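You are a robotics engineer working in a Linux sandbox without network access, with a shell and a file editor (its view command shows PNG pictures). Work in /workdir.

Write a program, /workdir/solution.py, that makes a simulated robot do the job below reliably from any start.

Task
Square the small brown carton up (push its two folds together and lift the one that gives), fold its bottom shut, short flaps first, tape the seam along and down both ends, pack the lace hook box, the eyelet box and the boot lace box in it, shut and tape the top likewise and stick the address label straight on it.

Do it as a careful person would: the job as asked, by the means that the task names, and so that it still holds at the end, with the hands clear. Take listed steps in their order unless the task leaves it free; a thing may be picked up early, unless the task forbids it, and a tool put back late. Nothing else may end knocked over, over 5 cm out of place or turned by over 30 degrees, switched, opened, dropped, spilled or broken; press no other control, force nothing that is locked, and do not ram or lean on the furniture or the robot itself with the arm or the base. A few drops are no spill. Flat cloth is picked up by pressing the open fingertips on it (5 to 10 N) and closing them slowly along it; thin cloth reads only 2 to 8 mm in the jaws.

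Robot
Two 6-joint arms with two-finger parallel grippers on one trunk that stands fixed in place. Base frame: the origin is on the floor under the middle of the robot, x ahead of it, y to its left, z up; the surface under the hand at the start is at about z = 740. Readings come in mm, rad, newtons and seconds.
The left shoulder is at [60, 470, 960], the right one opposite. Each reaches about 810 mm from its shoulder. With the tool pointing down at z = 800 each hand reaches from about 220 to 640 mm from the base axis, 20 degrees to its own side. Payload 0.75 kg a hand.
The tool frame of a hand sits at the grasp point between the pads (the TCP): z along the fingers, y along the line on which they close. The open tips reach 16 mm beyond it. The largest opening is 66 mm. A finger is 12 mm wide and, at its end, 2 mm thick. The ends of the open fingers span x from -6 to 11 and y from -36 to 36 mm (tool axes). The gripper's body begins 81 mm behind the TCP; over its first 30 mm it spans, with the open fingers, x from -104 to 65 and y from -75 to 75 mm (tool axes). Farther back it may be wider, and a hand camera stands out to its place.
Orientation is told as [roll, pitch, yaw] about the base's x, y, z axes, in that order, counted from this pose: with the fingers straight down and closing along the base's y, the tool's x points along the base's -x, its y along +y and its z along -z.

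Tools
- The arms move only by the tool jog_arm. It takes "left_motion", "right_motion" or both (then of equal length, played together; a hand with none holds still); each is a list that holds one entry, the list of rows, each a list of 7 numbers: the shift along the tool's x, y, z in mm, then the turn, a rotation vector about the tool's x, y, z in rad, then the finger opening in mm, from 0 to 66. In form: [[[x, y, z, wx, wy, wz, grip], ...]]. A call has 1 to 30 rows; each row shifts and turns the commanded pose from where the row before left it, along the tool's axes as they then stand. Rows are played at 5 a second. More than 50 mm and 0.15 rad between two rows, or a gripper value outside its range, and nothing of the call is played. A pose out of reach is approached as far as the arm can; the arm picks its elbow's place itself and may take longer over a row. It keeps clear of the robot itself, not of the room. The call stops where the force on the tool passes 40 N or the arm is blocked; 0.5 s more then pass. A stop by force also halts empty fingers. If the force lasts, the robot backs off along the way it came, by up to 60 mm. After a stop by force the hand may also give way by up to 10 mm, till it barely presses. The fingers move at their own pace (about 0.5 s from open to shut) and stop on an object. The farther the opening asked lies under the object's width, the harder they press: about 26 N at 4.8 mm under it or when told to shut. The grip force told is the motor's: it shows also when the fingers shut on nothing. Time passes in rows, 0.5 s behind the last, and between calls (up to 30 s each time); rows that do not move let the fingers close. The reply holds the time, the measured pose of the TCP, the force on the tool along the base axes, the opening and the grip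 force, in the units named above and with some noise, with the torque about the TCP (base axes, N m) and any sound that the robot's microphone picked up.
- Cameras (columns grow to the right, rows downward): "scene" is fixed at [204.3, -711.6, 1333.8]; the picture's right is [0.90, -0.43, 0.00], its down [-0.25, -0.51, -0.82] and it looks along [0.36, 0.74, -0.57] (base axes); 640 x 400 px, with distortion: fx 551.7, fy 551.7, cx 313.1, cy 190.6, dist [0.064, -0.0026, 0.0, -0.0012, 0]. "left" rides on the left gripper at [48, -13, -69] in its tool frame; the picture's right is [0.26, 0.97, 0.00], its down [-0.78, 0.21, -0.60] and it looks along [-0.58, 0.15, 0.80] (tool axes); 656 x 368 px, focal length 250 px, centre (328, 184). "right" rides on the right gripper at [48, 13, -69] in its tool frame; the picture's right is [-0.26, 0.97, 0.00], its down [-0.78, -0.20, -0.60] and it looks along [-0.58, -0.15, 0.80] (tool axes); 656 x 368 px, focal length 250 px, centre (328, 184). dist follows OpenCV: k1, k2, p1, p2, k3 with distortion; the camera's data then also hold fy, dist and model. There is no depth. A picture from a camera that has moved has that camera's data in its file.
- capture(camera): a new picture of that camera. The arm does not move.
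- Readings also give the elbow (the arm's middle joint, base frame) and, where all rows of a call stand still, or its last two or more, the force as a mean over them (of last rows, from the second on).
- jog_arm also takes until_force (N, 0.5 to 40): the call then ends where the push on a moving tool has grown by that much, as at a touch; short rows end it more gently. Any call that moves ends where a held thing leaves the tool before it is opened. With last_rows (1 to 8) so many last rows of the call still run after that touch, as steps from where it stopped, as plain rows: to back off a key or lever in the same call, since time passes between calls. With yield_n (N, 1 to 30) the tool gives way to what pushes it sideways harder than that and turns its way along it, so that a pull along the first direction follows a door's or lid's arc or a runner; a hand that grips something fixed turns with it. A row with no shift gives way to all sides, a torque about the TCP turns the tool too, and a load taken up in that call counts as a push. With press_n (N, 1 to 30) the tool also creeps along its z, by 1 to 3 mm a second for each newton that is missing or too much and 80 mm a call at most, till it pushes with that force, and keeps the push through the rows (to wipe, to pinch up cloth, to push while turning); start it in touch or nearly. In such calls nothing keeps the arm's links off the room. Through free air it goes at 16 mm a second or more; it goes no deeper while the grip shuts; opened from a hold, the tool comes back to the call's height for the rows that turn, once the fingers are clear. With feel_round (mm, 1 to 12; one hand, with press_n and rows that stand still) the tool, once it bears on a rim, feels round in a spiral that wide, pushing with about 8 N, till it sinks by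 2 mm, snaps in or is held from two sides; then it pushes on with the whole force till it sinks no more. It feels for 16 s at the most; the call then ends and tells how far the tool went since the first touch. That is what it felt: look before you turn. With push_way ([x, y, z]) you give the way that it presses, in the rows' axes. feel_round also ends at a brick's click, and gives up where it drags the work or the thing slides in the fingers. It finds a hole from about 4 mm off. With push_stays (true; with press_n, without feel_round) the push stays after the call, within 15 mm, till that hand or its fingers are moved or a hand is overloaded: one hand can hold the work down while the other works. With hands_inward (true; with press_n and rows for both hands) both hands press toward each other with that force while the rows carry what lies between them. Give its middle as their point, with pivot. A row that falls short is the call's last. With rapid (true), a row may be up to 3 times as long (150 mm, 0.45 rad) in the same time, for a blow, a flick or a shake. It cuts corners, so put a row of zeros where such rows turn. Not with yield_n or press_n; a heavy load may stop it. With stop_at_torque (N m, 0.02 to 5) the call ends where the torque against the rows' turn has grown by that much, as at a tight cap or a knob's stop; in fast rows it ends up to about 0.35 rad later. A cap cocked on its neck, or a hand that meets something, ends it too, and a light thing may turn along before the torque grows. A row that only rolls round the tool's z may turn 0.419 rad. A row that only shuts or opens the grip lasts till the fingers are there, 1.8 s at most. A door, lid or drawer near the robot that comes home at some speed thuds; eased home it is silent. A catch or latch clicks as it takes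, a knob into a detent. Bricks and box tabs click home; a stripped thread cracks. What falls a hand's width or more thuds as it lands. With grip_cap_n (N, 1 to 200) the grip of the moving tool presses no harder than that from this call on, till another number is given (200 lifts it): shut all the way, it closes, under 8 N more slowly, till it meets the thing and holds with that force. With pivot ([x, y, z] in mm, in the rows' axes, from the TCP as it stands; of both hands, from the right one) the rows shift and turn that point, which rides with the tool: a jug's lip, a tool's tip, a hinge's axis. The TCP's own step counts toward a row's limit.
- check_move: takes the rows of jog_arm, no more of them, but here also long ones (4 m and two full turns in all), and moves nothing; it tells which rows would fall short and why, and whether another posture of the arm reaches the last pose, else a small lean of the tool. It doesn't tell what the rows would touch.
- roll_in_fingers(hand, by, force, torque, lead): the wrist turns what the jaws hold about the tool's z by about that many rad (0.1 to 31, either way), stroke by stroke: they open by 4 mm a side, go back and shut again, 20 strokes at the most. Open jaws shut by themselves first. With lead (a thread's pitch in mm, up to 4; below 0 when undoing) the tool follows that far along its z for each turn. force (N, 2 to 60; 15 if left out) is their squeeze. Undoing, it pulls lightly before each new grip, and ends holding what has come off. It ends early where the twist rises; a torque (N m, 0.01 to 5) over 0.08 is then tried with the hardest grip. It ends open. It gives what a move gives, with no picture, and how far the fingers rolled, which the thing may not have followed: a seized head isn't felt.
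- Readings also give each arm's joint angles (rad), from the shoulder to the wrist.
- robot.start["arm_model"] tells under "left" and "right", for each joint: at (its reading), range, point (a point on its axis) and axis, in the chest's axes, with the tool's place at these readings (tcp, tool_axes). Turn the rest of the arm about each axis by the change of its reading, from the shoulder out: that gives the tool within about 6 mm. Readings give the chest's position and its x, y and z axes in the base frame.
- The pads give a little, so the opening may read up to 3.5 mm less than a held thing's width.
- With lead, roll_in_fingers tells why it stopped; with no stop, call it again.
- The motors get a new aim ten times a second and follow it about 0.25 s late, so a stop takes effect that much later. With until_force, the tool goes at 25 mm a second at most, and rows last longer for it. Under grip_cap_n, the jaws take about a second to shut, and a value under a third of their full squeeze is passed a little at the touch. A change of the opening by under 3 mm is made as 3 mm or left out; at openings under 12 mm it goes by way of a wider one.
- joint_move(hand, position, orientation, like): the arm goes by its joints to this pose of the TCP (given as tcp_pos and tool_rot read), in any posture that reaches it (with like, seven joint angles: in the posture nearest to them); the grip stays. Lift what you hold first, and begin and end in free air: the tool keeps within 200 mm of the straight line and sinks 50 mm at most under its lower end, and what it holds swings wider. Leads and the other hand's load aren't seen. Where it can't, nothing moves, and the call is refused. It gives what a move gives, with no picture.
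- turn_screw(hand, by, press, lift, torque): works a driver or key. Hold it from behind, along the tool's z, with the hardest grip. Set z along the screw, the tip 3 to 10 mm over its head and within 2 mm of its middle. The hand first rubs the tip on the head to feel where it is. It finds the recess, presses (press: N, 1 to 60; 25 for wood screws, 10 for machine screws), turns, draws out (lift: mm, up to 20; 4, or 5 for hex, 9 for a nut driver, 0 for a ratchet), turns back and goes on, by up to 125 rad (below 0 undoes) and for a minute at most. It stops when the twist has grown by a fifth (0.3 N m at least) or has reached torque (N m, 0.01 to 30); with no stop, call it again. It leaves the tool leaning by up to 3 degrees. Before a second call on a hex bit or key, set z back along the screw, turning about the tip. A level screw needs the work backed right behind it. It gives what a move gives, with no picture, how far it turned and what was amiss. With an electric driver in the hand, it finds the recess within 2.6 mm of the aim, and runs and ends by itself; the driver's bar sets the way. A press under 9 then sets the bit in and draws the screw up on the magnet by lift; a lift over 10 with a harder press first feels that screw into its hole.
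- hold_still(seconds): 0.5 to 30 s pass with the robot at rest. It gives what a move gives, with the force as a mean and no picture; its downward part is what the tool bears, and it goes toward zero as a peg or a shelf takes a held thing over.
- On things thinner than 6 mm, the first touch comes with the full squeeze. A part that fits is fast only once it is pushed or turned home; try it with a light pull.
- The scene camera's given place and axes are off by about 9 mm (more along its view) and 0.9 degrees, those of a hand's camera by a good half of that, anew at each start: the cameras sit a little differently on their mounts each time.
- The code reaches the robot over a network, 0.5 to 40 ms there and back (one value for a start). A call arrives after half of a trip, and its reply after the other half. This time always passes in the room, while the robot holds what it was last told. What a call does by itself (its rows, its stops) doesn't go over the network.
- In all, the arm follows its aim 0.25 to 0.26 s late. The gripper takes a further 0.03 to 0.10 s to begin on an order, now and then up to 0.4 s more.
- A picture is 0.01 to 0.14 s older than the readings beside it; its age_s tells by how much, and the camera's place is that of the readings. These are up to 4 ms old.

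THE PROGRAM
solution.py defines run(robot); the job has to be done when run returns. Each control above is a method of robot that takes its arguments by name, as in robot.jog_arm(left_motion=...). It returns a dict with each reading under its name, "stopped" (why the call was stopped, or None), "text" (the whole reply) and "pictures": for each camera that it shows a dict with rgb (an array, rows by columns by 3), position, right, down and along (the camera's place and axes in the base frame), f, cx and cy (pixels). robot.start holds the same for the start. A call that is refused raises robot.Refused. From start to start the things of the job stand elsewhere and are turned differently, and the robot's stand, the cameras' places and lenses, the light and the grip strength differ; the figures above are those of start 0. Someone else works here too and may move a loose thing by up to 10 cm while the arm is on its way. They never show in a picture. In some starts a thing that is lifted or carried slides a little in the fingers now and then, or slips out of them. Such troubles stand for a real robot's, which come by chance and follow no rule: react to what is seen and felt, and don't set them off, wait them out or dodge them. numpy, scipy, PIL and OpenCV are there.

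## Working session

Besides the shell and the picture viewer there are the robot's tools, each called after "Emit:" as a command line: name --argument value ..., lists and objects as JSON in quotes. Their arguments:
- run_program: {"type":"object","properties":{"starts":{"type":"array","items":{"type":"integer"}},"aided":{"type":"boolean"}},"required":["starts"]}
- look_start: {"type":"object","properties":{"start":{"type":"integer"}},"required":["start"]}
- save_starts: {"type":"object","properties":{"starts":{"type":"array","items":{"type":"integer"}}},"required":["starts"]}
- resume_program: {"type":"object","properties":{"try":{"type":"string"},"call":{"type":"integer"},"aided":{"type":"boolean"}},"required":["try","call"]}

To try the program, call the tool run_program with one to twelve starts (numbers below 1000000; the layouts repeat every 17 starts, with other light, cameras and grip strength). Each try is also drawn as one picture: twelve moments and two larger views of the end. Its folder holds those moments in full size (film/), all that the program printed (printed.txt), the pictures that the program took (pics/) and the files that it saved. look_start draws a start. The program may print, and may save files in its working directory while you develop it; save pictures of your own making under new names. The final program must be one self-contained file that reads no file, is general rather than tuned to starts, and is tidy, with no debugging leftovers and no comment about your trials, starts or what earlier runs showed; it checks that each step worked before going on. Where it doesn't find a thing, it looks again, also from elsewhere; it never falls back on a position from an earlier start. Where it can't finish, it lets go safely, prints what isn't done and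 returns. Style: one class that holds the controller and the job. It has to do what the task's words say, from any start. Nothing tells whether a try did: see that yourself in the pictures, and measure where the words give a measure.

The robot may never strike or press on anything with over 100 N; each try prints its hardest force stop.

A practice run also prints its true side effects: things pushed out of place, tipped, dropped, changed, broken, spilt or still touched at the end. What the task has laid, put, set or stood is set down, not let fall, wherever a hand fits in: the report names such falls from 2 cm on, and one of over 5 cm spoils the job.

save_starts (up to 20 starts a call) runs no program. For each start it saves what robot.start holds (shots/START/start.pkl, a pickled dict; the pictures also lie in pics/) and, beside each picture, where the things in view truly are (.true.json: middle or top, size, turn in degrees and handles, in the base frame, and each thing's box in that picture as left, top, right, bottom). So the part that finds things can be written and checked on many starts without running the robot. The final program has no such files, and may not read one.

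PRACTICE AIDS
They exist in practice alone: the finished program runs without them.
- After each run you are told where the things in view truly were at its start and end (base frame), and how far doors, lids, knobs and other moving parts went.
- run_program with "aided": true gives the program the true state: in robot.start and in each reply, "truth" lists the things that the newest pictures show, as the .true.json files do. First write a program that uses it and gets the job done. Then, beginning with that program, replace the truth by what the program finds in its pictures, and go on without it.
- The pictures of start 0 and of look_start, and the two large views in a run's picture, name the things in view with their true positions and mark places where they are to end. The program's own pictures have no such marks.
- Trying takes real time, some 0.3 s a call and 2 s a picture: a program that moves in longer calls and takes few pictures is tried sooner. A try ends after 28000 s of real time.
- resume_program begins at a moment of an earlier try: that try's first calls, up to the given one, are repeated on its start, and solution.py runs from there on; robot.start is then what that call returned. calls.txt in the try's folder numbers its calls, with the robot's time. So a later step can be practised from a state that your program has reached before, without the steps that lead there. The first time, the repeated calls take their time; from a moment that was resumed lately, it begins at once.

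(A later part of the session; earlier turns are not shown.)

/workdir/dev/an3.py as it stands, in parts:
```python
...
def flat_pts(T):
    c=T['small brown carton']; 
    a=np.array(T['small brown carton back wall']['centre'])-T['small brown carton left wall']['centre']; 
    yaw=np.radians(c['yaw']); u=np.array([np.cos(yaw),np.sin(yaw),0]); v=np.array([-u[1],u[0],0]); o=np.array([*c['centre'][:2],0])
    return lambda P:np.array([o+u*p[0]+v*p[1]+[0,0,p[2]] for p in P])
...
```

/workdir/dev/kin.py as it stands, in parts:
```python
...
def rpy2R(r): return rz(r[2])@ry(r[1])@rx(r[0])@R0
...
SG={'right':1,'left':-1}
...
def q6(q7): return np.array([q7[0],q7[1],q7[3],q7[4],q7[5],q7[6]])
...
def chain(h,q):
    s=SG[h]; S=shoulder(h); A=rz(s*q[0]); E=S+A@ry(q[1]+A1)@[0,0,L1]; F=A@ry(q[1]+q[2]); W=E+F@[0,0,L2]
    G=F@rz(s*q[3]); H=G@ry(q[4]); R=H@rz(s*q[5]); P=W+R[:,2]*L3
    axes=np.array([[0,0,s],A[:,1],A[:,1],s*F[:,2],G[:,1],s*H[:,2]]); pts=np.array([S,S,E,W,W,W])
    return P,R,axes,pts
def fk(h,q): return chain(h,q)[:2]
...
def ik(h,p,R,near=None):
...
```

View /workdir/tmp/v.png

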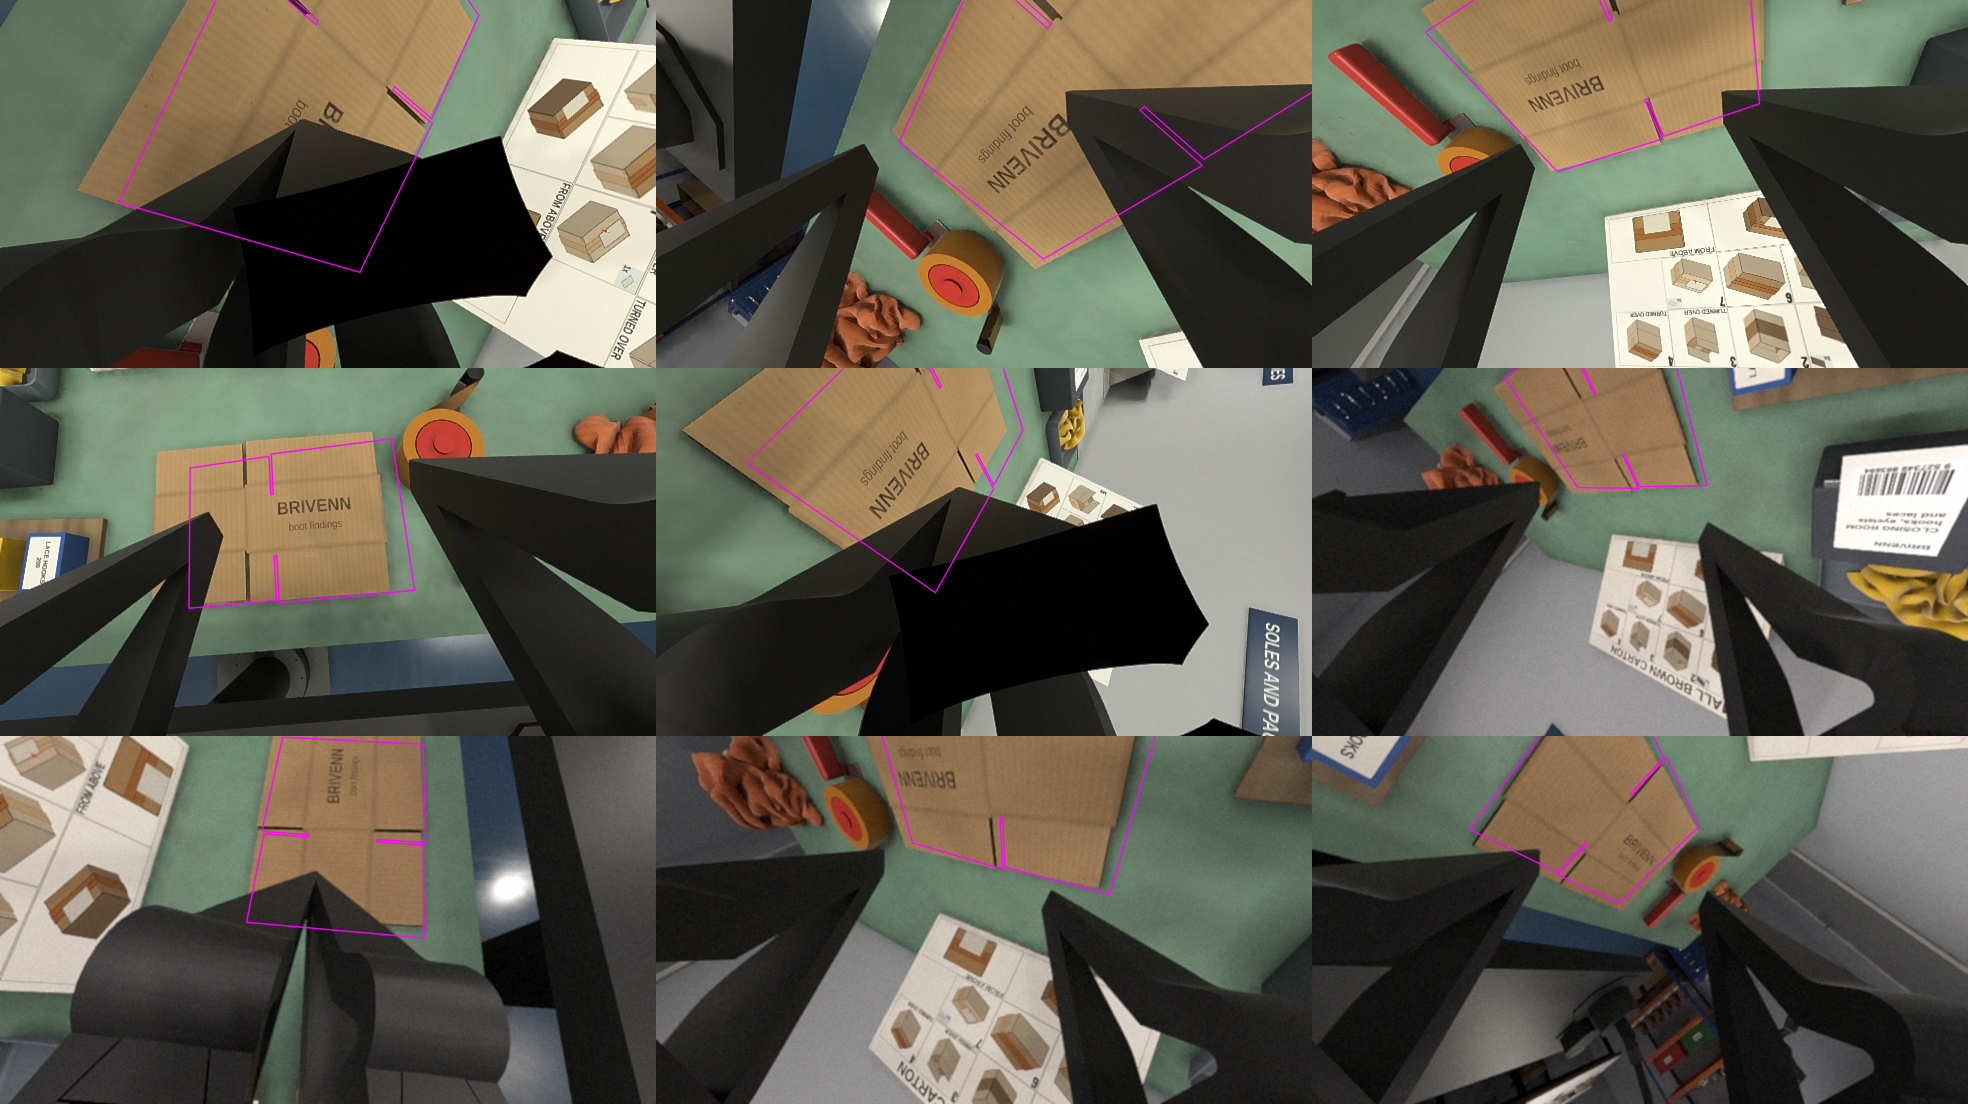

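```bash
cd /workdir; cat > dev/cal.py <<'E'
import pickle,sys,numpy as np,cv2
sys.path.insert(0,'dev')
from kin import *
from an3 import flat_pts
from scipy.optimize import least_squares
from scipy.ndimage import map_coordinates
np.set_printoptions(precision=1,suppress=True,linewidth=200)
def camT(pic): return np.array(pic['position']),np.c_[pic['right'],pic['down'],pic['along']]
def proj(pic,x,P):
    c,R=camT(pic); R=Rot.from_rotvec(x[3:]).as_matrix()@R; d=(P-c-x[:3])@R
    return d[:,:2]/d[:,2:]*pic['f']+[pic['cx'],pic['cy']]
# outline (ccw in u,v), z top and bottom
SEG=[((-99,-117),(38,-117),751,740),((43,-121),(238,-121),752,740),((239,-120),(239,-52),752,742),((242,-48),(242,48),752,742),((239,52),(239,120),752,742),((238,121),(43,121),752,740),((38,117),(-99,117),751,740),((-99,116),(-99,52),748,740),((-101,48),(-101,-48),748,740),((-99,-52),(-99,-116),748,740)]
def fit(pic,W):
    rgb=cv2.GaussianBlur(pic['rgb'].astype(np.float32),(0,0),0.8)+4
    a=np.log(rgb[...,0]/rgb[...,1]); b=np.log(rgb[...,2]/rgb[...,1]); V=rgb.max(2)
    mat=(a<-0.12)&(b<0)&(V>60); a0=np.median(a[mat]); 
    s=np.clip((a-a0)/0.5,0,1); ok=((V>65)).astype(np.float32)
    dark=np.log(V)
    x=np.zeros(6)
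    for rng in (45,30,20,10,6,4,3):
        P=[];N=[];U=[]
        for A,B,zt,zb in SEG:
            A=np.array(A,float);B=np.array(B,float); n=int(np.linalg.norm(B-A)/5); t=np.linspace(0.04,0.96,n)[:,None]; q=A+(B-A)*t; d=(B-A)/np.linalg.norm(B-A); o=np.array([d[1],-d[0]])
            Pt=W(np.c_[q,np.full(n,zt)]); ow=W([[*o,0]])[0]-W([[0,0,0]])[0]
            if ow@(pic['position']+x[:3]-Pt[n//2])>0: 
                if ow@(pic['position']+x[:3]-Pt[n//2])>60: continue
            u=proj(pic,x,Pt); tg=proj(pic,x,W(np.c_[q+d,np.full(n,zt)]))-u; nn=np.c_[tg[:,1],-tg[:,0]]; nn/=np.linalg.norm(nn,axis=1)[:,None]
            nn*=np.sign(((proj(pic,x,Pt+ow)-u)*nn).sum(1))[:,None]
            k=np.arange(-rng-3,rng+3.1,0.5); G=u[:,None]+nn[:,None]*k[None,:,None]
            S=map_coordinates(s,[G[...,1],G[...,0]],order=1,cval=np.nan); O=map_coordinates(ok,[G[...,1],G[...,0]],order=1,cval=0)
            g=np.nan_to_num((S[:,:-8]-S[:,8:])*(O[:,:-8]*O[:,8:]*O[:,4:-4]>0.99)); g2=np.nan_to_num(S[:,2:-6]-S[:,6:-2])*(g>0.4)+g*0.3; j=g2.argmax(1); good=g[np.arange(n),j]>0.55
            P+=list(Pt[good]);N+=list(nn[good]);U+=list((u+nn*k[j+4][:,None])[good])
        for sg in (1,-1):
            q=np.c_[np.full(12,41.),sg*np.linspace(56,112,12)]; Pt=W(np.c_[q,np.full(12,751)]); u=proj(pic,x,Pt); tg=u[-1]-u[0]; nn=np.tile([tg[1],-tg[0]]/np.linalg.norm(tg),(12,1))
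            k=np.arange(-rng-5,rng+5.1,0.5); G=u[:,None]+nn[:,None]*k[None,:,None]; S=map_coordinates(dark,[G[...,1],G[...,0]],order=1,cval=np.nan)
            g=np.nan_to_num(np.minimum(S[:,:-20],S[:,20:])-(S[:,10:-10]+S[:,8:-12]+S[:,12:-8])/3); j=g.argmax(1); good=g[np.arange(12),j]>0.35
            P+=list(Pt[good]);N+=list(nn[good]);U+=list((u+nn*k[j+10][:,None])[good])
        for v,u0,u1,z in ((50,-95,35,750),(-50,-95,35,750),(50,46,235,752),(-50,46,235,752)):
            if rng>6: break
            q=np.c_[np.linspace(u0,u1,25),np.full(25,v*1.)]; Pt=W(np.c_[q,np.full(25,z)]); u=proj(pic,x,Pt); tg=u[-1]-u[0]; nn=np.tile([tg[1],-tg[0]]/np.linalg.norm(tg),(25,1))
            k=np.arange(-rng-5,rng+5.1,0.5); G=u[:,None]+nn[:,None]*k[None,:,None]; S=map_coordinates(dark,[G[...,1],G[...,0]],order=1,cval=np.nan)
            g=np.nan_to_num(np.minimum(S[:,:-20],S[:,20:])-(S[:,10:-10]+S[:,8:-12]+S[:,12:-8])/3); j=g.argmax(1); good=(g[np.arange(25),j]>0.04)&(S[np.arange(25),j+10]>4.4)
            P+=list(Pt[good]);N+=list(nn[good]);U+=list((u+nn*k[j+10][:,None])[good])
        if len(P)<20: return None
        P,N,U=map(np.array,(P,N,U))
        r=least_squares(lambda y:np.r_[((proj(pic,y,P)-U)*N).sum(1)/max(1,rng/6),y[:3]/(15 if rng<15 else 3),y[3:]/0.1],x,loss='cauchy'); x=r.x
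    return x,P,N,U,r
if __name__=='__main__':
  out={}
  for st in (11,7,5):
    D=pickle.load(open(f'runs/005_start{st}/log.pkl','rb')); T={t['name']:t for t in D['truth']}; W=flat_pts(T); ims=[]; out[st]=[]
    for l in [l for l in D['log'] if l.get('cam') in SG]:
        f=fit(l['pic'],W)
        if f is None: continue
        x,P,N,U,r=f; res=r.fun[:len(P)]; inl=np.abs(res)<1.5
        out[st].append(dict(h=l['cam'],pic={k:v for k,v in l['pic'].items() if k!='rgb'},last=l['last'],x=x,P=P[inl],N=N[inl],U=U[inl],frac=inl.mean()))
        im=l['pic']['rgb'].copy()
        for p,i in zip(proj(l['pic'],x,P),inl): cv2.circle(im,(int(p[0]),int(p[1])),1,(0,0,255) if i else (255,0,0),-1)
        ims.append(im)
    print(st,[(len(o['P']),round(o['frac'],2)) for o in out[st]])
    ims=ims[0:44:5]
    if st==11: cv2.imwrite('tmp/v.png',np.vstack([np.hstack(ims[i:i+3]) for i in (0,3,6)])[...,::-1])
  pickle.dump(out,open('tmp/cal.pkl','wb'))
  for o in out[11]:
    h=o['h']; p,R=np.array(o['last'][h+'_tcp_pos']),rpy2R(o['last'][h+'_tool_rot']); x=o['x']; c=o['pic']['position']
    dt=c+x[:3]+Rot.from_rotvec(x[3:]).apply(p-c)-p
    print(h[0],len(o['P']),'dTCP',dt,'rot base',np.degrees(x[3:]),'tool',R.T@np.degrees(x[3:]),np.round(q6(o['last'][h+'_joint angles']),1))
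E
python3 dev/cal.py 2>&1 | sed 's/np.float64//g'
```

```text
11 [(109, (0.84)), (198, (0.87)), (193, (0.89)), (202, (0.91)), (100, (0.99)), (141, (0.97)), (215, (0.82)), (158, (0.99)), (155, (0.88)), (179, (0.86)), (174, (0.83)), (177, (0.92)), (153, (0.8)), (241, (0.92)), (169, (0.92)), (251, (0.87)), (115, (0.89)), (202, (0.72)), (154, (0.78)), (174, (0.89)), (124, (0.89)), (205, (0.94)), (143, (0.87)), (240, (0.96)), (124, (0.91)), (180, (0.86)), (189, (0.88)), (206, (0.92)), (133, (0.81)), (119, (0.97)), (192, (0.87)), (198, (0.91)), (196, (0.91)), (234, (0.93)), (163, (0.84)), (139, (0.85)), (137, (0.94)), (201, (0.84)), (168, (0.97)), (229, (0.86)), (216, (0.95)), (196, (0.9)), (148, (0.94)), (146, (0.92)), (134, (0.89)), (140, (0.86)), (154, (0.85))]
7 [(145, (0.92)), (131, (0.94)), (209, (0.9)), (189, (0.9)), (201, (0.97)), (181, (0.9)), (170, (0.89)), (160, (0.83)), (197, (0.92)), (154, (0.87)), (187, (0.86)), (228, (0.88)), (220, (0.86)), (201, (0.8)), (218, (0.84)), (220, (0.78)), (173, (0.9)), (208, (0.86)), (199, (0.75)), (171, (0.7)), (135, (0.92)), (166, (0.94)), (110, (0.96)), (169, (0.92)), (215, (0.88)), (176, (0.95)), (175, (0.82)), (195, (0.84)), (139, (0.86)), (204, (0.89)), (236, (0.92)), (158, (0.84)), (217, (0.83)), (92, (0.93)), (131, (0.91)), (227, (0.92)), (206, (0.75)), (159, (0.9)), (164, (0.93)), (226, (0.92)), (133, (0.92)), (193, (0.88)), (202, (0.89)), (205, (0.85)), (208, (0.94)), (213, (0.96)), (196, (0.94))]
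5 [(110, (0.73)), (231, (0.84)), (154, (0.82)), (256, (0.9)), (120, (0.92)), (199, (0.83)), (162, (0.88)), (231, (0.85)), (150, (0.87)), (237, (0.83)), (123, (0.87)), (242, (0.84)), (166, (0.86)), (209, (0.82)), (164, (0.82)), (204, (0.73)), (163, (0.94)), (184, (0.86)), (227, (0.84)), (162, (0.84)), (152, (0.88)), (202, (0.87)), (167, (0.93)), (217, (0.89)), (67, (0.72)), (226, (0.9)), (135, (0.87)), (212, (0.8)), (131, (0.74)), (214, (0.86)), (112, (0.78)), (249, (0.83)), (135, (0.73)), (212, (0.81)), (153, (0.81)), (212, (0.81)), (214, (0.87)), (208, (0.82)), (208, (0.93)), (209, (0.84)), (239, (0.86)), (248, (0.94)), (82, (0.67)), (177, (0.91)), (154, (0.95)), (163, (0.98)), (154, (0.81))]
r 109 dTCP [19.1 -4.1 -9.3] rot base [2.5 0.7 3.3] tool [-0.7  3.6 -1.9] [0.4 0.  2.3 0.8 0.7 0.5]
r 198 dTCP [  8.8   2.3 -16.5] rot base [ 2.6 -3.9  1.6] tool [-0.   3.3 -3.7] [-0.6 -0.1  2.2  0.9  1.6  1. ]
r 193 dTCP [15.1  1.9 -9.7] rot base [ 0.4 -4.4 -0.5] tool [-0.5  2.8 -3.4] [-0.4  0.4  2.4  1.6  1.3  0.6]
r 202 dTCP [-14.9  -2.1  -3.8] rot base [3.5 1.9 3.5] tool [-0.6 -2.5 -4.6] [ 0.4  0.9  0.6  0.1  2.  -1.7]
r 100 dTCP [13.4 46.5  0.8] rot base [ 2.8 -3.8  0.7] tool [-1.4  0.4 -4.6] [-0.4  0.7  1.7  0.8  1.9 -0.5]
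r 141 dTCP [  9.6 -12.1 -13.4] rot base [1.5 3.6 3.4] tool [ 1.9  2.4 -4.1] [0.7 0.6 1.1 0.1 1.7 1.4]
r 215 dTCP [-12.2 -11.  -18.2] rot base [-2.6  3.   2.5] tool [-1.6 -0.7 -4.4] [ 1.   0.8  0.6 -0.6  1.9 -1.9]
r 158 dTCP [ -0.4  -9.9 -16.8] rot base [ 2.7 -0.4  3.8] tool [ 1.5  2.1 -3.9] [0.1 0.3 1.4 0.4 1.5 1.8]
r 155 dTCP [-3.1 20.2  9.8] rot base [ 4.  -2.5  3. ] tool [-1.3 -2.2 -5. ] [-0.2  0.9  1.   0.8  1.9 -2. ]
r 179 dTCP [  3.9  -2.2 -18.5] rot base [ 2.1 -3.2  2.3] tool [ 1.1  3.  -3.1] [-0.3 -0.2  2.4  0.9  1.1  1.4]
r 174 dTCP [21.3 -5.9 -7.9] rot base [-1.   4.1  3.1] tool [ 0.9  3.7 -3.7] [ 1.   0.4  1.2 -0.2  1.5  1.1]
r 177 dTCP [18.2  7.1 -2.9] rot base [ 3.3 -1.   3.8] tool [-3.5  0.7 -3.7] [-0.1  0.1  2.3  0.8  1.  -0.8]
r 153 dTCP [10.8 -3.3 -8.2] rot base [3.3 1.2 4.2] tool [-1.6  2.5 -4.6] [0.4 0.6 0.9 0.4 1.8 0.6]
r 241 dTCP [23.7  1.7 -8.8] rot base [0.4 5.  3. ] tool [ 0.2  4.9 -3.3] [0.8 0.2 1.4 0.1 1.7 0.8]
r 169 dTCP [ 19.2 -13.5  -5.3] rot base [-0.1  3.2  2.8] tool [ 1.   3.1 -2.7] [ 0.9  0.2  1.9 -0.2  1.   1.5]
r 251 dTCP [  9.8 -24.3 -20.4] rot base [-2.4  2.4  1.1] tool [-0.5 -2.5 -2.6] [ 1.1 -0.3  2.2 -0.9  1.1 -1.8]
r 115 dTCP [21.4  0.5 -9.1] rot base [-1.4  3.3  3.1] tool [-3.5  1.8 -2.7] [ 1.  -0.1  2.1 -0.3  0.8  0. ]
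r 202 dTCP [  1.6 -13.  -19.1] rot base [-4.   3.1  1.1] tool [-2.5 -2.4 -3.8] [ 1.1  0.5  1.3 -0.7  1.4 -1.8]
r 154 dTCP [ -2.6 -15.  -15.6] rot base [-2.6  1.3  1.8] tool [-1.4 -1.  -2.9] [ 1.2  0.1  1.7 -0.5  1.2 -1.7]
r 174 dTCP [ -7.6 -19.5 -16.2] rot base [-1.2  0.9  1.5] tool [-0.4 -0.8 -1.9] [ 0.9  0.2  1.9 -0.5  1.  -2.1]
r 124 dTCP [24.5  4.7  0.4] rot base [ 2. -2.  2.] tool [-2.7  0.9 -2. ] [-0.1 -0.3  2.6  1.2  1.  -0.6]
r 205 dTCP [20.5 -5.7 -6.2] rot base [ 1.2 -0.1  3. ] tool [-0.2  2.6 -1.9] [ 0.6 -0.1  2.5  1.4  0.3  0.2]
l 143 dTCP [-2.2  6.1 -9.7] rot base [ 1.6 -1.4 -3. ] tool [-1.7  1.   3.1] [ 1.   0.4  1.8  1.9  0.2 -0. ]
l 240 dTCP [-14.2  -0.7  -8.1] rot base [ 0.7 -2.5 -0.1] tool [ 1.3 -0.7  2.1] [0.5 0.5 1.4 1.2 1.1 1.8]
l 124 dTCP [  6.5 199.3 -16.6] rot base [ 0.9 -2.2 -3.5] tool [-1.3 -1.7  3.7] [ 1.2 -0.   2.3 -1.7  0.4  0.3]
l 180 dTCP [-4.3 -4.4  3.3] rot base [ 3.4 -1.6 -0.8] tool [-3.   1.3  2. ] [ 0.7  0.   1.8  0.6  0.8 -0.3]
l 189 dTCP [-11.2   0.5  -5.2] rot base [ 1.6 -1.7 -1.7] tool [-0.8 -1.6  2.3] [0.6 0.5 1.7 1.6 0.8 1. ]
l 206 dTCP [ -1.8 -10.8  -3.6] rot base [ 3.  -2.4 -1.2] tool [-0.8  3.4  2.1] [ 0.4  0.6  1.6  1.1  1.1 -1.8]
l 133 dTCP [-6.8  4.2 -4.1] rot base [ 1.3 -1.7 -2.1] tool [-1.1 -1.2  2.5] [0.8 0.6 1.5 1.1 0.8 1.1]
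l 119 dTCP [ 8.4  9.3 -2.1] rot base [ 0.8 -0.4 -3.5] tool [-0.4  1.7  3.1] [0.9 0.  2.1 0.5 0.4 0.9]
l 192 dTCP [-11.5  -0.3  -9.4] rot base [ 1.2 -2.4 -1.4] tool [ 0.  -1.   2.8] [0.6 0.3 1.7 1.1 0.7 1.3]
l 198 dTCP [ 2.7 -6.2 -2.1] rot base [ 2.2 -2.1 -1.1] tool [-1.6  2.4  1.5] [ 0.6  0.6  1.2  0.4  1.3 -1.1]
l 196 dTCP [12.5  2.   1.9] rot base [ 1.2 -1.1 -2.5] tool [-0.7  0.7  2.8] [ 1.1  0.9  0.8 -0.1  1.3 -0.4]
l 234 dTCP [ 6.3  8.8 -3.5] rot base [ 1.  -1.  -3.2] tool [-0.7  1.1  3.2] [1.  0.5 1.4 0.4 0.7 0.6]
l 163 dTCP [-10.3  -4.4  -4.9] rot base [ 0.7 -2.7 -1.9] tool [0.8 0.5 3.3] [0.9 0.4 1.5 0.3 0.5 2.4]
l 139 dTCP [ 13.4   9.  -14.2] rot base [ 0.2 -0.3 -3.1] tool [0.5 1.6 2.6] [0.8 0.5 1.3 0.5 0.8 0.2]
l 137 dTCP [-21.    1.4  -6.9] rot base [ 1.  -3.1 -0.3] tool [ 1.4 -1.4  2.6] [0.4 0.5 1.4 0.9 1.  1.3]
l 201 dTCP [ 8.3  3.5 -6.9] rot base [ 1.5 -1.5 -1.9] tool [-1.2  1.1  2.3] [ 0.7  0.4  1.4  0.4  1.1 -0.4]
l 168 dTCP [-7.9 -1.  -6.3] rot base [ 0.  -2.5 -1. ] tool [1.1 0.3 2.4] [0.9 0.7 0.9 0.4 0.9 2.4]
l 229 dTCP [-10.   -4.1  -5.2] rot base [ 1.3 -2.2 -0.9] tool [ 1.  -0.4  2.5] [0.6 0.3 1.7 1.1 0.7 2.1]
l 216 dTCP [-2.3 -3.8 -2.7] rot base [ 1.4 -3.  -0.5] tool [-0.4  2.2  2.5] [ 0.7  0.2  1.6  0.5  0.8 -2. ]
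l 196 dTCP [ -3.6  -0.7 -17.2] rot base [ 1.9 -1.8 -2.4] tool [-2.2  1.8  2.1] [ 0.5  0.3  2.   1.6  1.2 -0.7]
l 148 dTCP [ 1.8 -3.7 -1.8] rot base [ 1.6 -2.4 -0.9] tool [0.  2.3 2. ] [ 0.6  0.5  1.3  0.5  1.  -1.9]
l 146 dTCP [ 0.2  6.7 -3.4] rot base [ 1.  -1.2 -3.1] tool [-0.3  0.9  3.4] [1.  0.5 1.6 0.3 0.4 0.9]
l 134 dTCP [-13.5 -15.2   3.2] rot base [ 4.3 -1.1 -0.4] tool [-4.3 -0.2  1.2] [ 0.4  0.1  2.   1.3  1.  -0.3]
l 140 dTCP [-13.4 -16.3   5.6] rot base [ 4.6 -0.9 -0.3] tool [-4.6 -0.3  0.9] [ 0.4  0.1  2.   1.3  1.  -0.3]
l 154 dTCP [-6.  11.1 -2. ] rot base [ 2.6 -0.4 -1.4] tool [-2.6  1.   1. ] [ 0.4  0.1  2.   1.3  1.  -0.3]
```

```bash
cd /workdir; cat > dev/cal2.py <<'E'
import pickle,sys,numpy as np
sys.path.insert(0,'dev')
from kin import *
from scipy.optimize import least_squares
np.set_printoptions(precision=2,suppress=True,linewidth=200)
out=pickle.load(open('tmp/cal.pkl','rb'))
def grav(h,q):
    P,R,a,p=chain(h,q); S,E,W=p[0],p[2],p[3]
    ms=[(0.8,(S+E)/2,1),(0.35,E+(W-E)*0.4,2),(0.4,E+(W-E)*0.85,3),(0.75,W+R[:,2]*85-R[:,0]*12,5)]
    return np.array([sum(a[j]@np.cross((c-p[j])/1000,[0,0,-9.81*m]) for m,c,k in ms if j<=k) for j in range(6)])
def run(O,mode):
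    h=O[0]['h']
    for o in O:
        o['q']=ik(h,o['last'][h+'_tcp_pos'],rpy2R(o['last'][h+'_tool_rot']),q6(o['last'][h+'_joint angles'])); o['g']=grav(h,o['q'])
        if o['q'] is None: print('none')
        p,R=fk(h,o['q']); o['c']=R.T@(o['pic']['position']-p); o['Rc']=R.T@np.c_[o['pic']['right'],o['pic']['down'],o['pic']['along']]
    def res(x,split=False):
        r=[]
        for o in O:
            dq=x[:6]+x[12:18]*o['g']+x[18:24]*np.tanh(o['g']/0.1)+x[24:30]*np.sin(o['q'])+x[30:36]*np.cos(o['q'])
            p,R=fk(h,o['q']+dq); c=p+R@(o['c']+x[6:9]*300); Rc=R@Rot.from_rotvec(x[9:12]).as_matrix()@o['Rc']
            P=o['P'][::3]; m=P.mean(0); P=P+np.cross([0,0,x[36]],P-[400,-170,0])+x[37:40]*300+np.cross([x[40],x[41],0],P-[400,-170,750])
            d=(P-c)@Rc; u=d[:,:2]/d[:,2:]*o['pic']['f']+[328,184]; r.append(((u-o['U'][::3])*o['N'][::3]).sum(1))
        if split: return r
        return np.r_[np.concatenate(r)/2,x/sig]
    sig=np.r_[[.1]*6,[.02]*3,[.01]*3,[.05 if 'g' in mode else 1e-6]*6,[.03 if 'b' in mode else 1e-6]*6,[.03 if 's' in mode else 1e-6]*12,.005,.002,.002,.002,[1e-6]*2]
    r=least_squares(res,np.zeros(42),loss='cauchy',x_scale=sig,max_nfev=25); x=r.x
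    rm=np.array([np.sqrt(np.mean(v**2)) for v in res(x,True)])
    print(' ',mode,'median rms %.2f'%np.median(rm),'off',np.degrees(x[:6]),'cam',x[6:9]*300,np.degrees(x[9:12]))
    if 'g' in mode: print('     comp deg/Nm',np.degrees(x[12:18]))
    if 'b' in mode: print('     backl',np.degrees(x[18:24]))
    if 's' in mode: print('     sin',np.degrees(x[24:30]),'cos',np.degrees(x[30:36]))
    if mode=='gb': print('     ',rm.round(1))
for st in out:
    for h in SG:
        O=[o for o in out[st] if o['h']==h and np.abs(o['x'][:3]).max()<40][:22]
        print(st,h,len(O))
        for mode in ('-','g','gb'): run(O,mode)
E
time python3 dev/cal2.py
```

```text
11 right 21
  - median rms 1.07 off [-0.83 -0.16  0.29  1.5   1.58 -4.21] cam [-13.72   2.9   11.58] [-0.16  0.33 -0.03]
  g median rms 1.12 off [-0.88 -0.46  0.77  1.57  1.65 -4.33] cam [-13.44   3.2   11.36] [-0.08  0.32 -0.05]
     comp deg/Nm [-0.    0.02 -0.13  0.11 -0.22  0.22]
  gb median rms 1.14 off [-0.91 -0.34  0.69  1.58  1.65 -4.32] cam [-13.28   3.14  11.26] [-0.08  0.3  -0.05]
     comp deg/Nm [-0.    0.02 -0.14  0.43 -0.23  0.38]
     backl [-0.   -0.03  0.06 -0.11 -0.   -0.11]
      [1.1 1.2 0.9 1.2 0.7 1.  0.9 1.3 1.1 0.9 1.2 1.1 1.4 1.9 0.8 2.8 1.1 2.2 2.6 0.8 1. ]
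11 left 22
  - median rms 0.92 off [ 0.41 -0.12  0.74 -1.67 -0.9  -1.4 ] cam [-1.4   6.99 -2.6 ] [-0.03  0.8  -0.02]
  g median rms 0.88 off [ 0.45 -0.86  0.6  -1.9  -1.08 -1.21] cam [-1.58  6.62 -1.92] [-0.06  0.82 -0.02]
     comp deg/Nm [ 0.    0.05  0.15 -0.28  0.23  0.12]
  gb median rms 0.88 off [ 0.45 -0.69  0.5  -1.9  -1.06 -1.22] cam [-1.55  6.61 -2.01] [-0.07  0.81 -0.02]
     comp deg/Nm [ 0.    0.05  0.15 -0.12  0.04 -0.32]
     backl [ 0.   -0.06  0.04 -0.08  0.04  0.04]
      [1.6 0.6 1.  0.6 0.8 1.1 1.8 0.7 0.9 1.2 1.7 0.8 1.5 1.6 0.8 0.6 0.5 0.7 1.2 0.7 0.9 1.1]
7 right 22
  - median rms 0.96 off [ 0.3  -0.31  0.42  0.33 -2.81  2.18] cam [ 3.44  6.62 -3.8 ] [-0.33  0.61  0.  ]
  g median rms 0.91 off [ 0.33 -1.2   0.97  0.35 -2.76  2.18] cam [ 3.5   6.37 -4.98] [-0.35  0.61  0.  ]
     comp deg/Nm [-0.    0.09 -0.07 -0.07 -0.08 -1.01]
  gb median rms 0.94 off [ 0.81 -1.16  0.96  0.38 -2.76  2.22] cam [ 3.61  5.95 -4.78] [-0.4   0.59  0.  ]
     comp deg/Nm [ 0.    0.09 -0.07  0.08  0.24  0.52]
     backl [ 0.   -0.1   0.08 -0.02 -0.1  -0.24]
      [0.7 1.  0.7 0.8 1.5 1.1 1.2 0.7 1.4 0.9 1.1 1.  1.1 0.8 0.8 0.8 2.4 0.8 0.9 1.5 0.6 1. ]
7 left 22
  - median rms 0.89 off [ 0.17  0.18  0.23 -1.65 -0.24 -0.53] cam [-1.06 -2.71  0.36] [-0.5   0.38  0.01]
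  g median rms 0.86 off [ 0.16 -0.48  0.17 -1.59 -0.43 -0.39] cam [-1.73 -2.78  3.05] [-0.54  0.42  0.02]
     comp deg/Nm [ 0.    0.02  0.17  0.46  0.14 -1.96]
  gb median rms 0.83 off [ 0.16 -0.3   0.01 -1.61 -0.43 -0.45] cam [-1.75 -2.98  2.76] [-0.59  0.43  0.03]
     comp deg/Nm [ 0.    0.01  0.2   1.04 -0.07 -0.28]
     backl [ 0.   -0.03  0.   -0.24  0.02 -0.3 ]
      [1.7 0.7 0.8 0.5 0.8 0.6 2.1 1.1 0.7 1.4 0.5 1.7 0.7 1.  0.8 1.5 1.2 1.  1.9 0.6 0.6 0.7]
5 right 22
  - median rms 1.02 off [-1.44  0.01 -0.09  2.92  0.9  -1.24] cam [-1.41 -0.16 -3.95] [-0.44  0.03 -0.01]
  g median rms 0.99 off [-1.42 -0.44  0.17  2.91  0.92 -1.26] cam [-1.41  0.06 -5.21] [-0.43  0.04 -0.01]
     comp deg/Nm [-0.    0.05 -0.04 -0.25 -0.2  -1.11]
  gb median rms 0.99 off [-1.45 -0.15  0.21  2.94  0.91 -1.24] cam [-1.15 -0.25 -4.5 ] [-0.48 -0.   -0.02]
     comp deg/Nm [ 0.    0.03 -0.08  0.19  0.3   0.13]
     backl [ 0.   -0.01  0.02 -0.08 -0.1  -0.18]
      [1.8 0.9 1.  0.8 2.1 1.  1.4 1.  1.  0.8 2.  1.  0.8 0.9 0.9 1.1 1.9 0.8 0.9 2.3 0.8 1. ]
5 left 22
  - median rms 0.77 off [ 0.75  0.09  0.01 -3.77  1.1  -3.16] cam [0.52 3.31 1.61] [ 0.06 -0.02  0.  ]
  g median rms 0.69 off [ 0.73 -0.65 -0.02 -3.82  0.98 -3.11] cam [0.14 3.48 2.  ] [0.1  0.02 0.  ]
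     comp deg/Nm [0.   0.04 0.13 0.   0.02 1.24]
  gb median rms 0.70 off [ 0.72 -0.7   0.04 -3.81  0.98 -3.08] cam [0.15 3.46 1.93] [0.1  0.02 0.  ]
     comp deg/Nm [-0.    0.04  0.13 -0.08 -0.05  0.48]
     backl [ 0.   -0.06  0.    0.05  0.02  0.08]
      [1.1 0.6 0.8 0.5 0.9 0.6 0.6 1.  0.7 0.6 0.5 2.  0.4 0.9 0.7 0.6 0.5 0.5 1.6 1.9 0.9 0.8]
real	0m24.719s
user	0m47.974s
sys	0m0.108s
```

```bash
cd /workdir
cat > dev/known.py <<'E'
KNOWN={5:{'right':([-1.44,0.01,-0.09,2.92,0.9,-1.24],[-1.41,-0.16,-3.95],[-0.44,0.03,0]),'left':([0.75,0.09,0.01,-3.77,1.1,-3.16],[0.52,3.31,1.61],[0.06,-0.02,0])},
7:{'right':([0.3,-0.31,0.42,0.33,-2.81,2.18],[3.44,6.62,-3.8],[-0.33,0.61,0]),'left':([0.17,0.18,0.23,-1.65,-0.24,-0.53],[-1.06,-2.71,0.36],[-0.5,0.38,0])},
11:{'right':([-0.83,-0.16,0.29,1.5,1.58,-4.21],[-13.72,2.9,11.58],[-0.16,0.33,0]),'left':([0.41,-0.12,0.74,-1.67,-0.9,-1.4],[-1.4,6.99,-2.6],[0,0.8,0])}}
E
cat > dev/an4.py <<'E'
import pickle,sys,numpy as np,cv2
sys.path.insert(0,'dev')
from kin import *
from known import KNOWN
def truecam(l,K):
    h=l['cam']; off,dc,dr=K[h]; pic=l['pic']
    q=ik(h,l['last'][h+'_tcp_pos'],rpy2R(l['last'][h+'_tool_rot']),q6(l['last'][h+'_joint angles'])); p,R=fk(h,q)
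    c=R.T@(pic['position']-p); Rc=R.T@np.c_[pic['right'],pic['down'],pic['along']]
    p,R=fk(h,q+np.radians(off)); return p+R@(c+dc),R@Rot.from_rotvec(np.radians(dr)).as_matrix()@Rc,pic['f']
def ortho(rgb,cam,x0,x1,y0,y1,z,s):
    c,R,f=cam; X,Y=np.meshgrid(np.arange(x1,x0,-1/s),np.arange(y1,y0,-1/s),indexing='ij'); d=(np.stack([X,Y,0*X+z],-1)-c)@R
    u=(d[...,0]/d[...,2]*f+328).astype('f'); v=(d[...,1]/d[...,2]*f+184).astype('f'); u[d[...,2]<1]=-9
    im=cv2.remap(rgb,u,v,cv2.INTER_CUBIC)
    for x in range(int(np.ceil(x0/50))*50,x1,50): cv2.line(im,(0,int((x1-x)*s)),(im.shape[1],int((x1-x)*s)),(255,255,255),1); cv2.putText(im,str(x),(0,int((x1-x)*s)-2),0,0.4,(255,255,0))
    for y in range(int(np.ceil(y0/50))*50,y1,50): cv2.line(im,(int((y1-y)*s),0),(int((y1-y)*s),im.shape[0]),(255,255,255),1); cv2.putText(im,str(y),(int((y1-y)*s)+2,12),0,0.4,(255,255,0))
    return im
if __name__=='__main__':
    D=pickle.load(open(f'runs/005_start5/log.pkl','rb')); L=[l for l in D['log'] if l.get('cam')=='right']
    ims=[ortho(L[i]['pic']['rgb'],truecam(L[i],KNOWN[5]),100,950,-900,300,740,0.55) for i in (2,3,5,7,13,17)]
    cv2.imwrite('tmp/v.png',np.vstack([np.hstack(ims[:3]),np.hstack(ims[3:])])[...,::-1])
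E
python3 dev/an4.py
```

```text
(no output)
```

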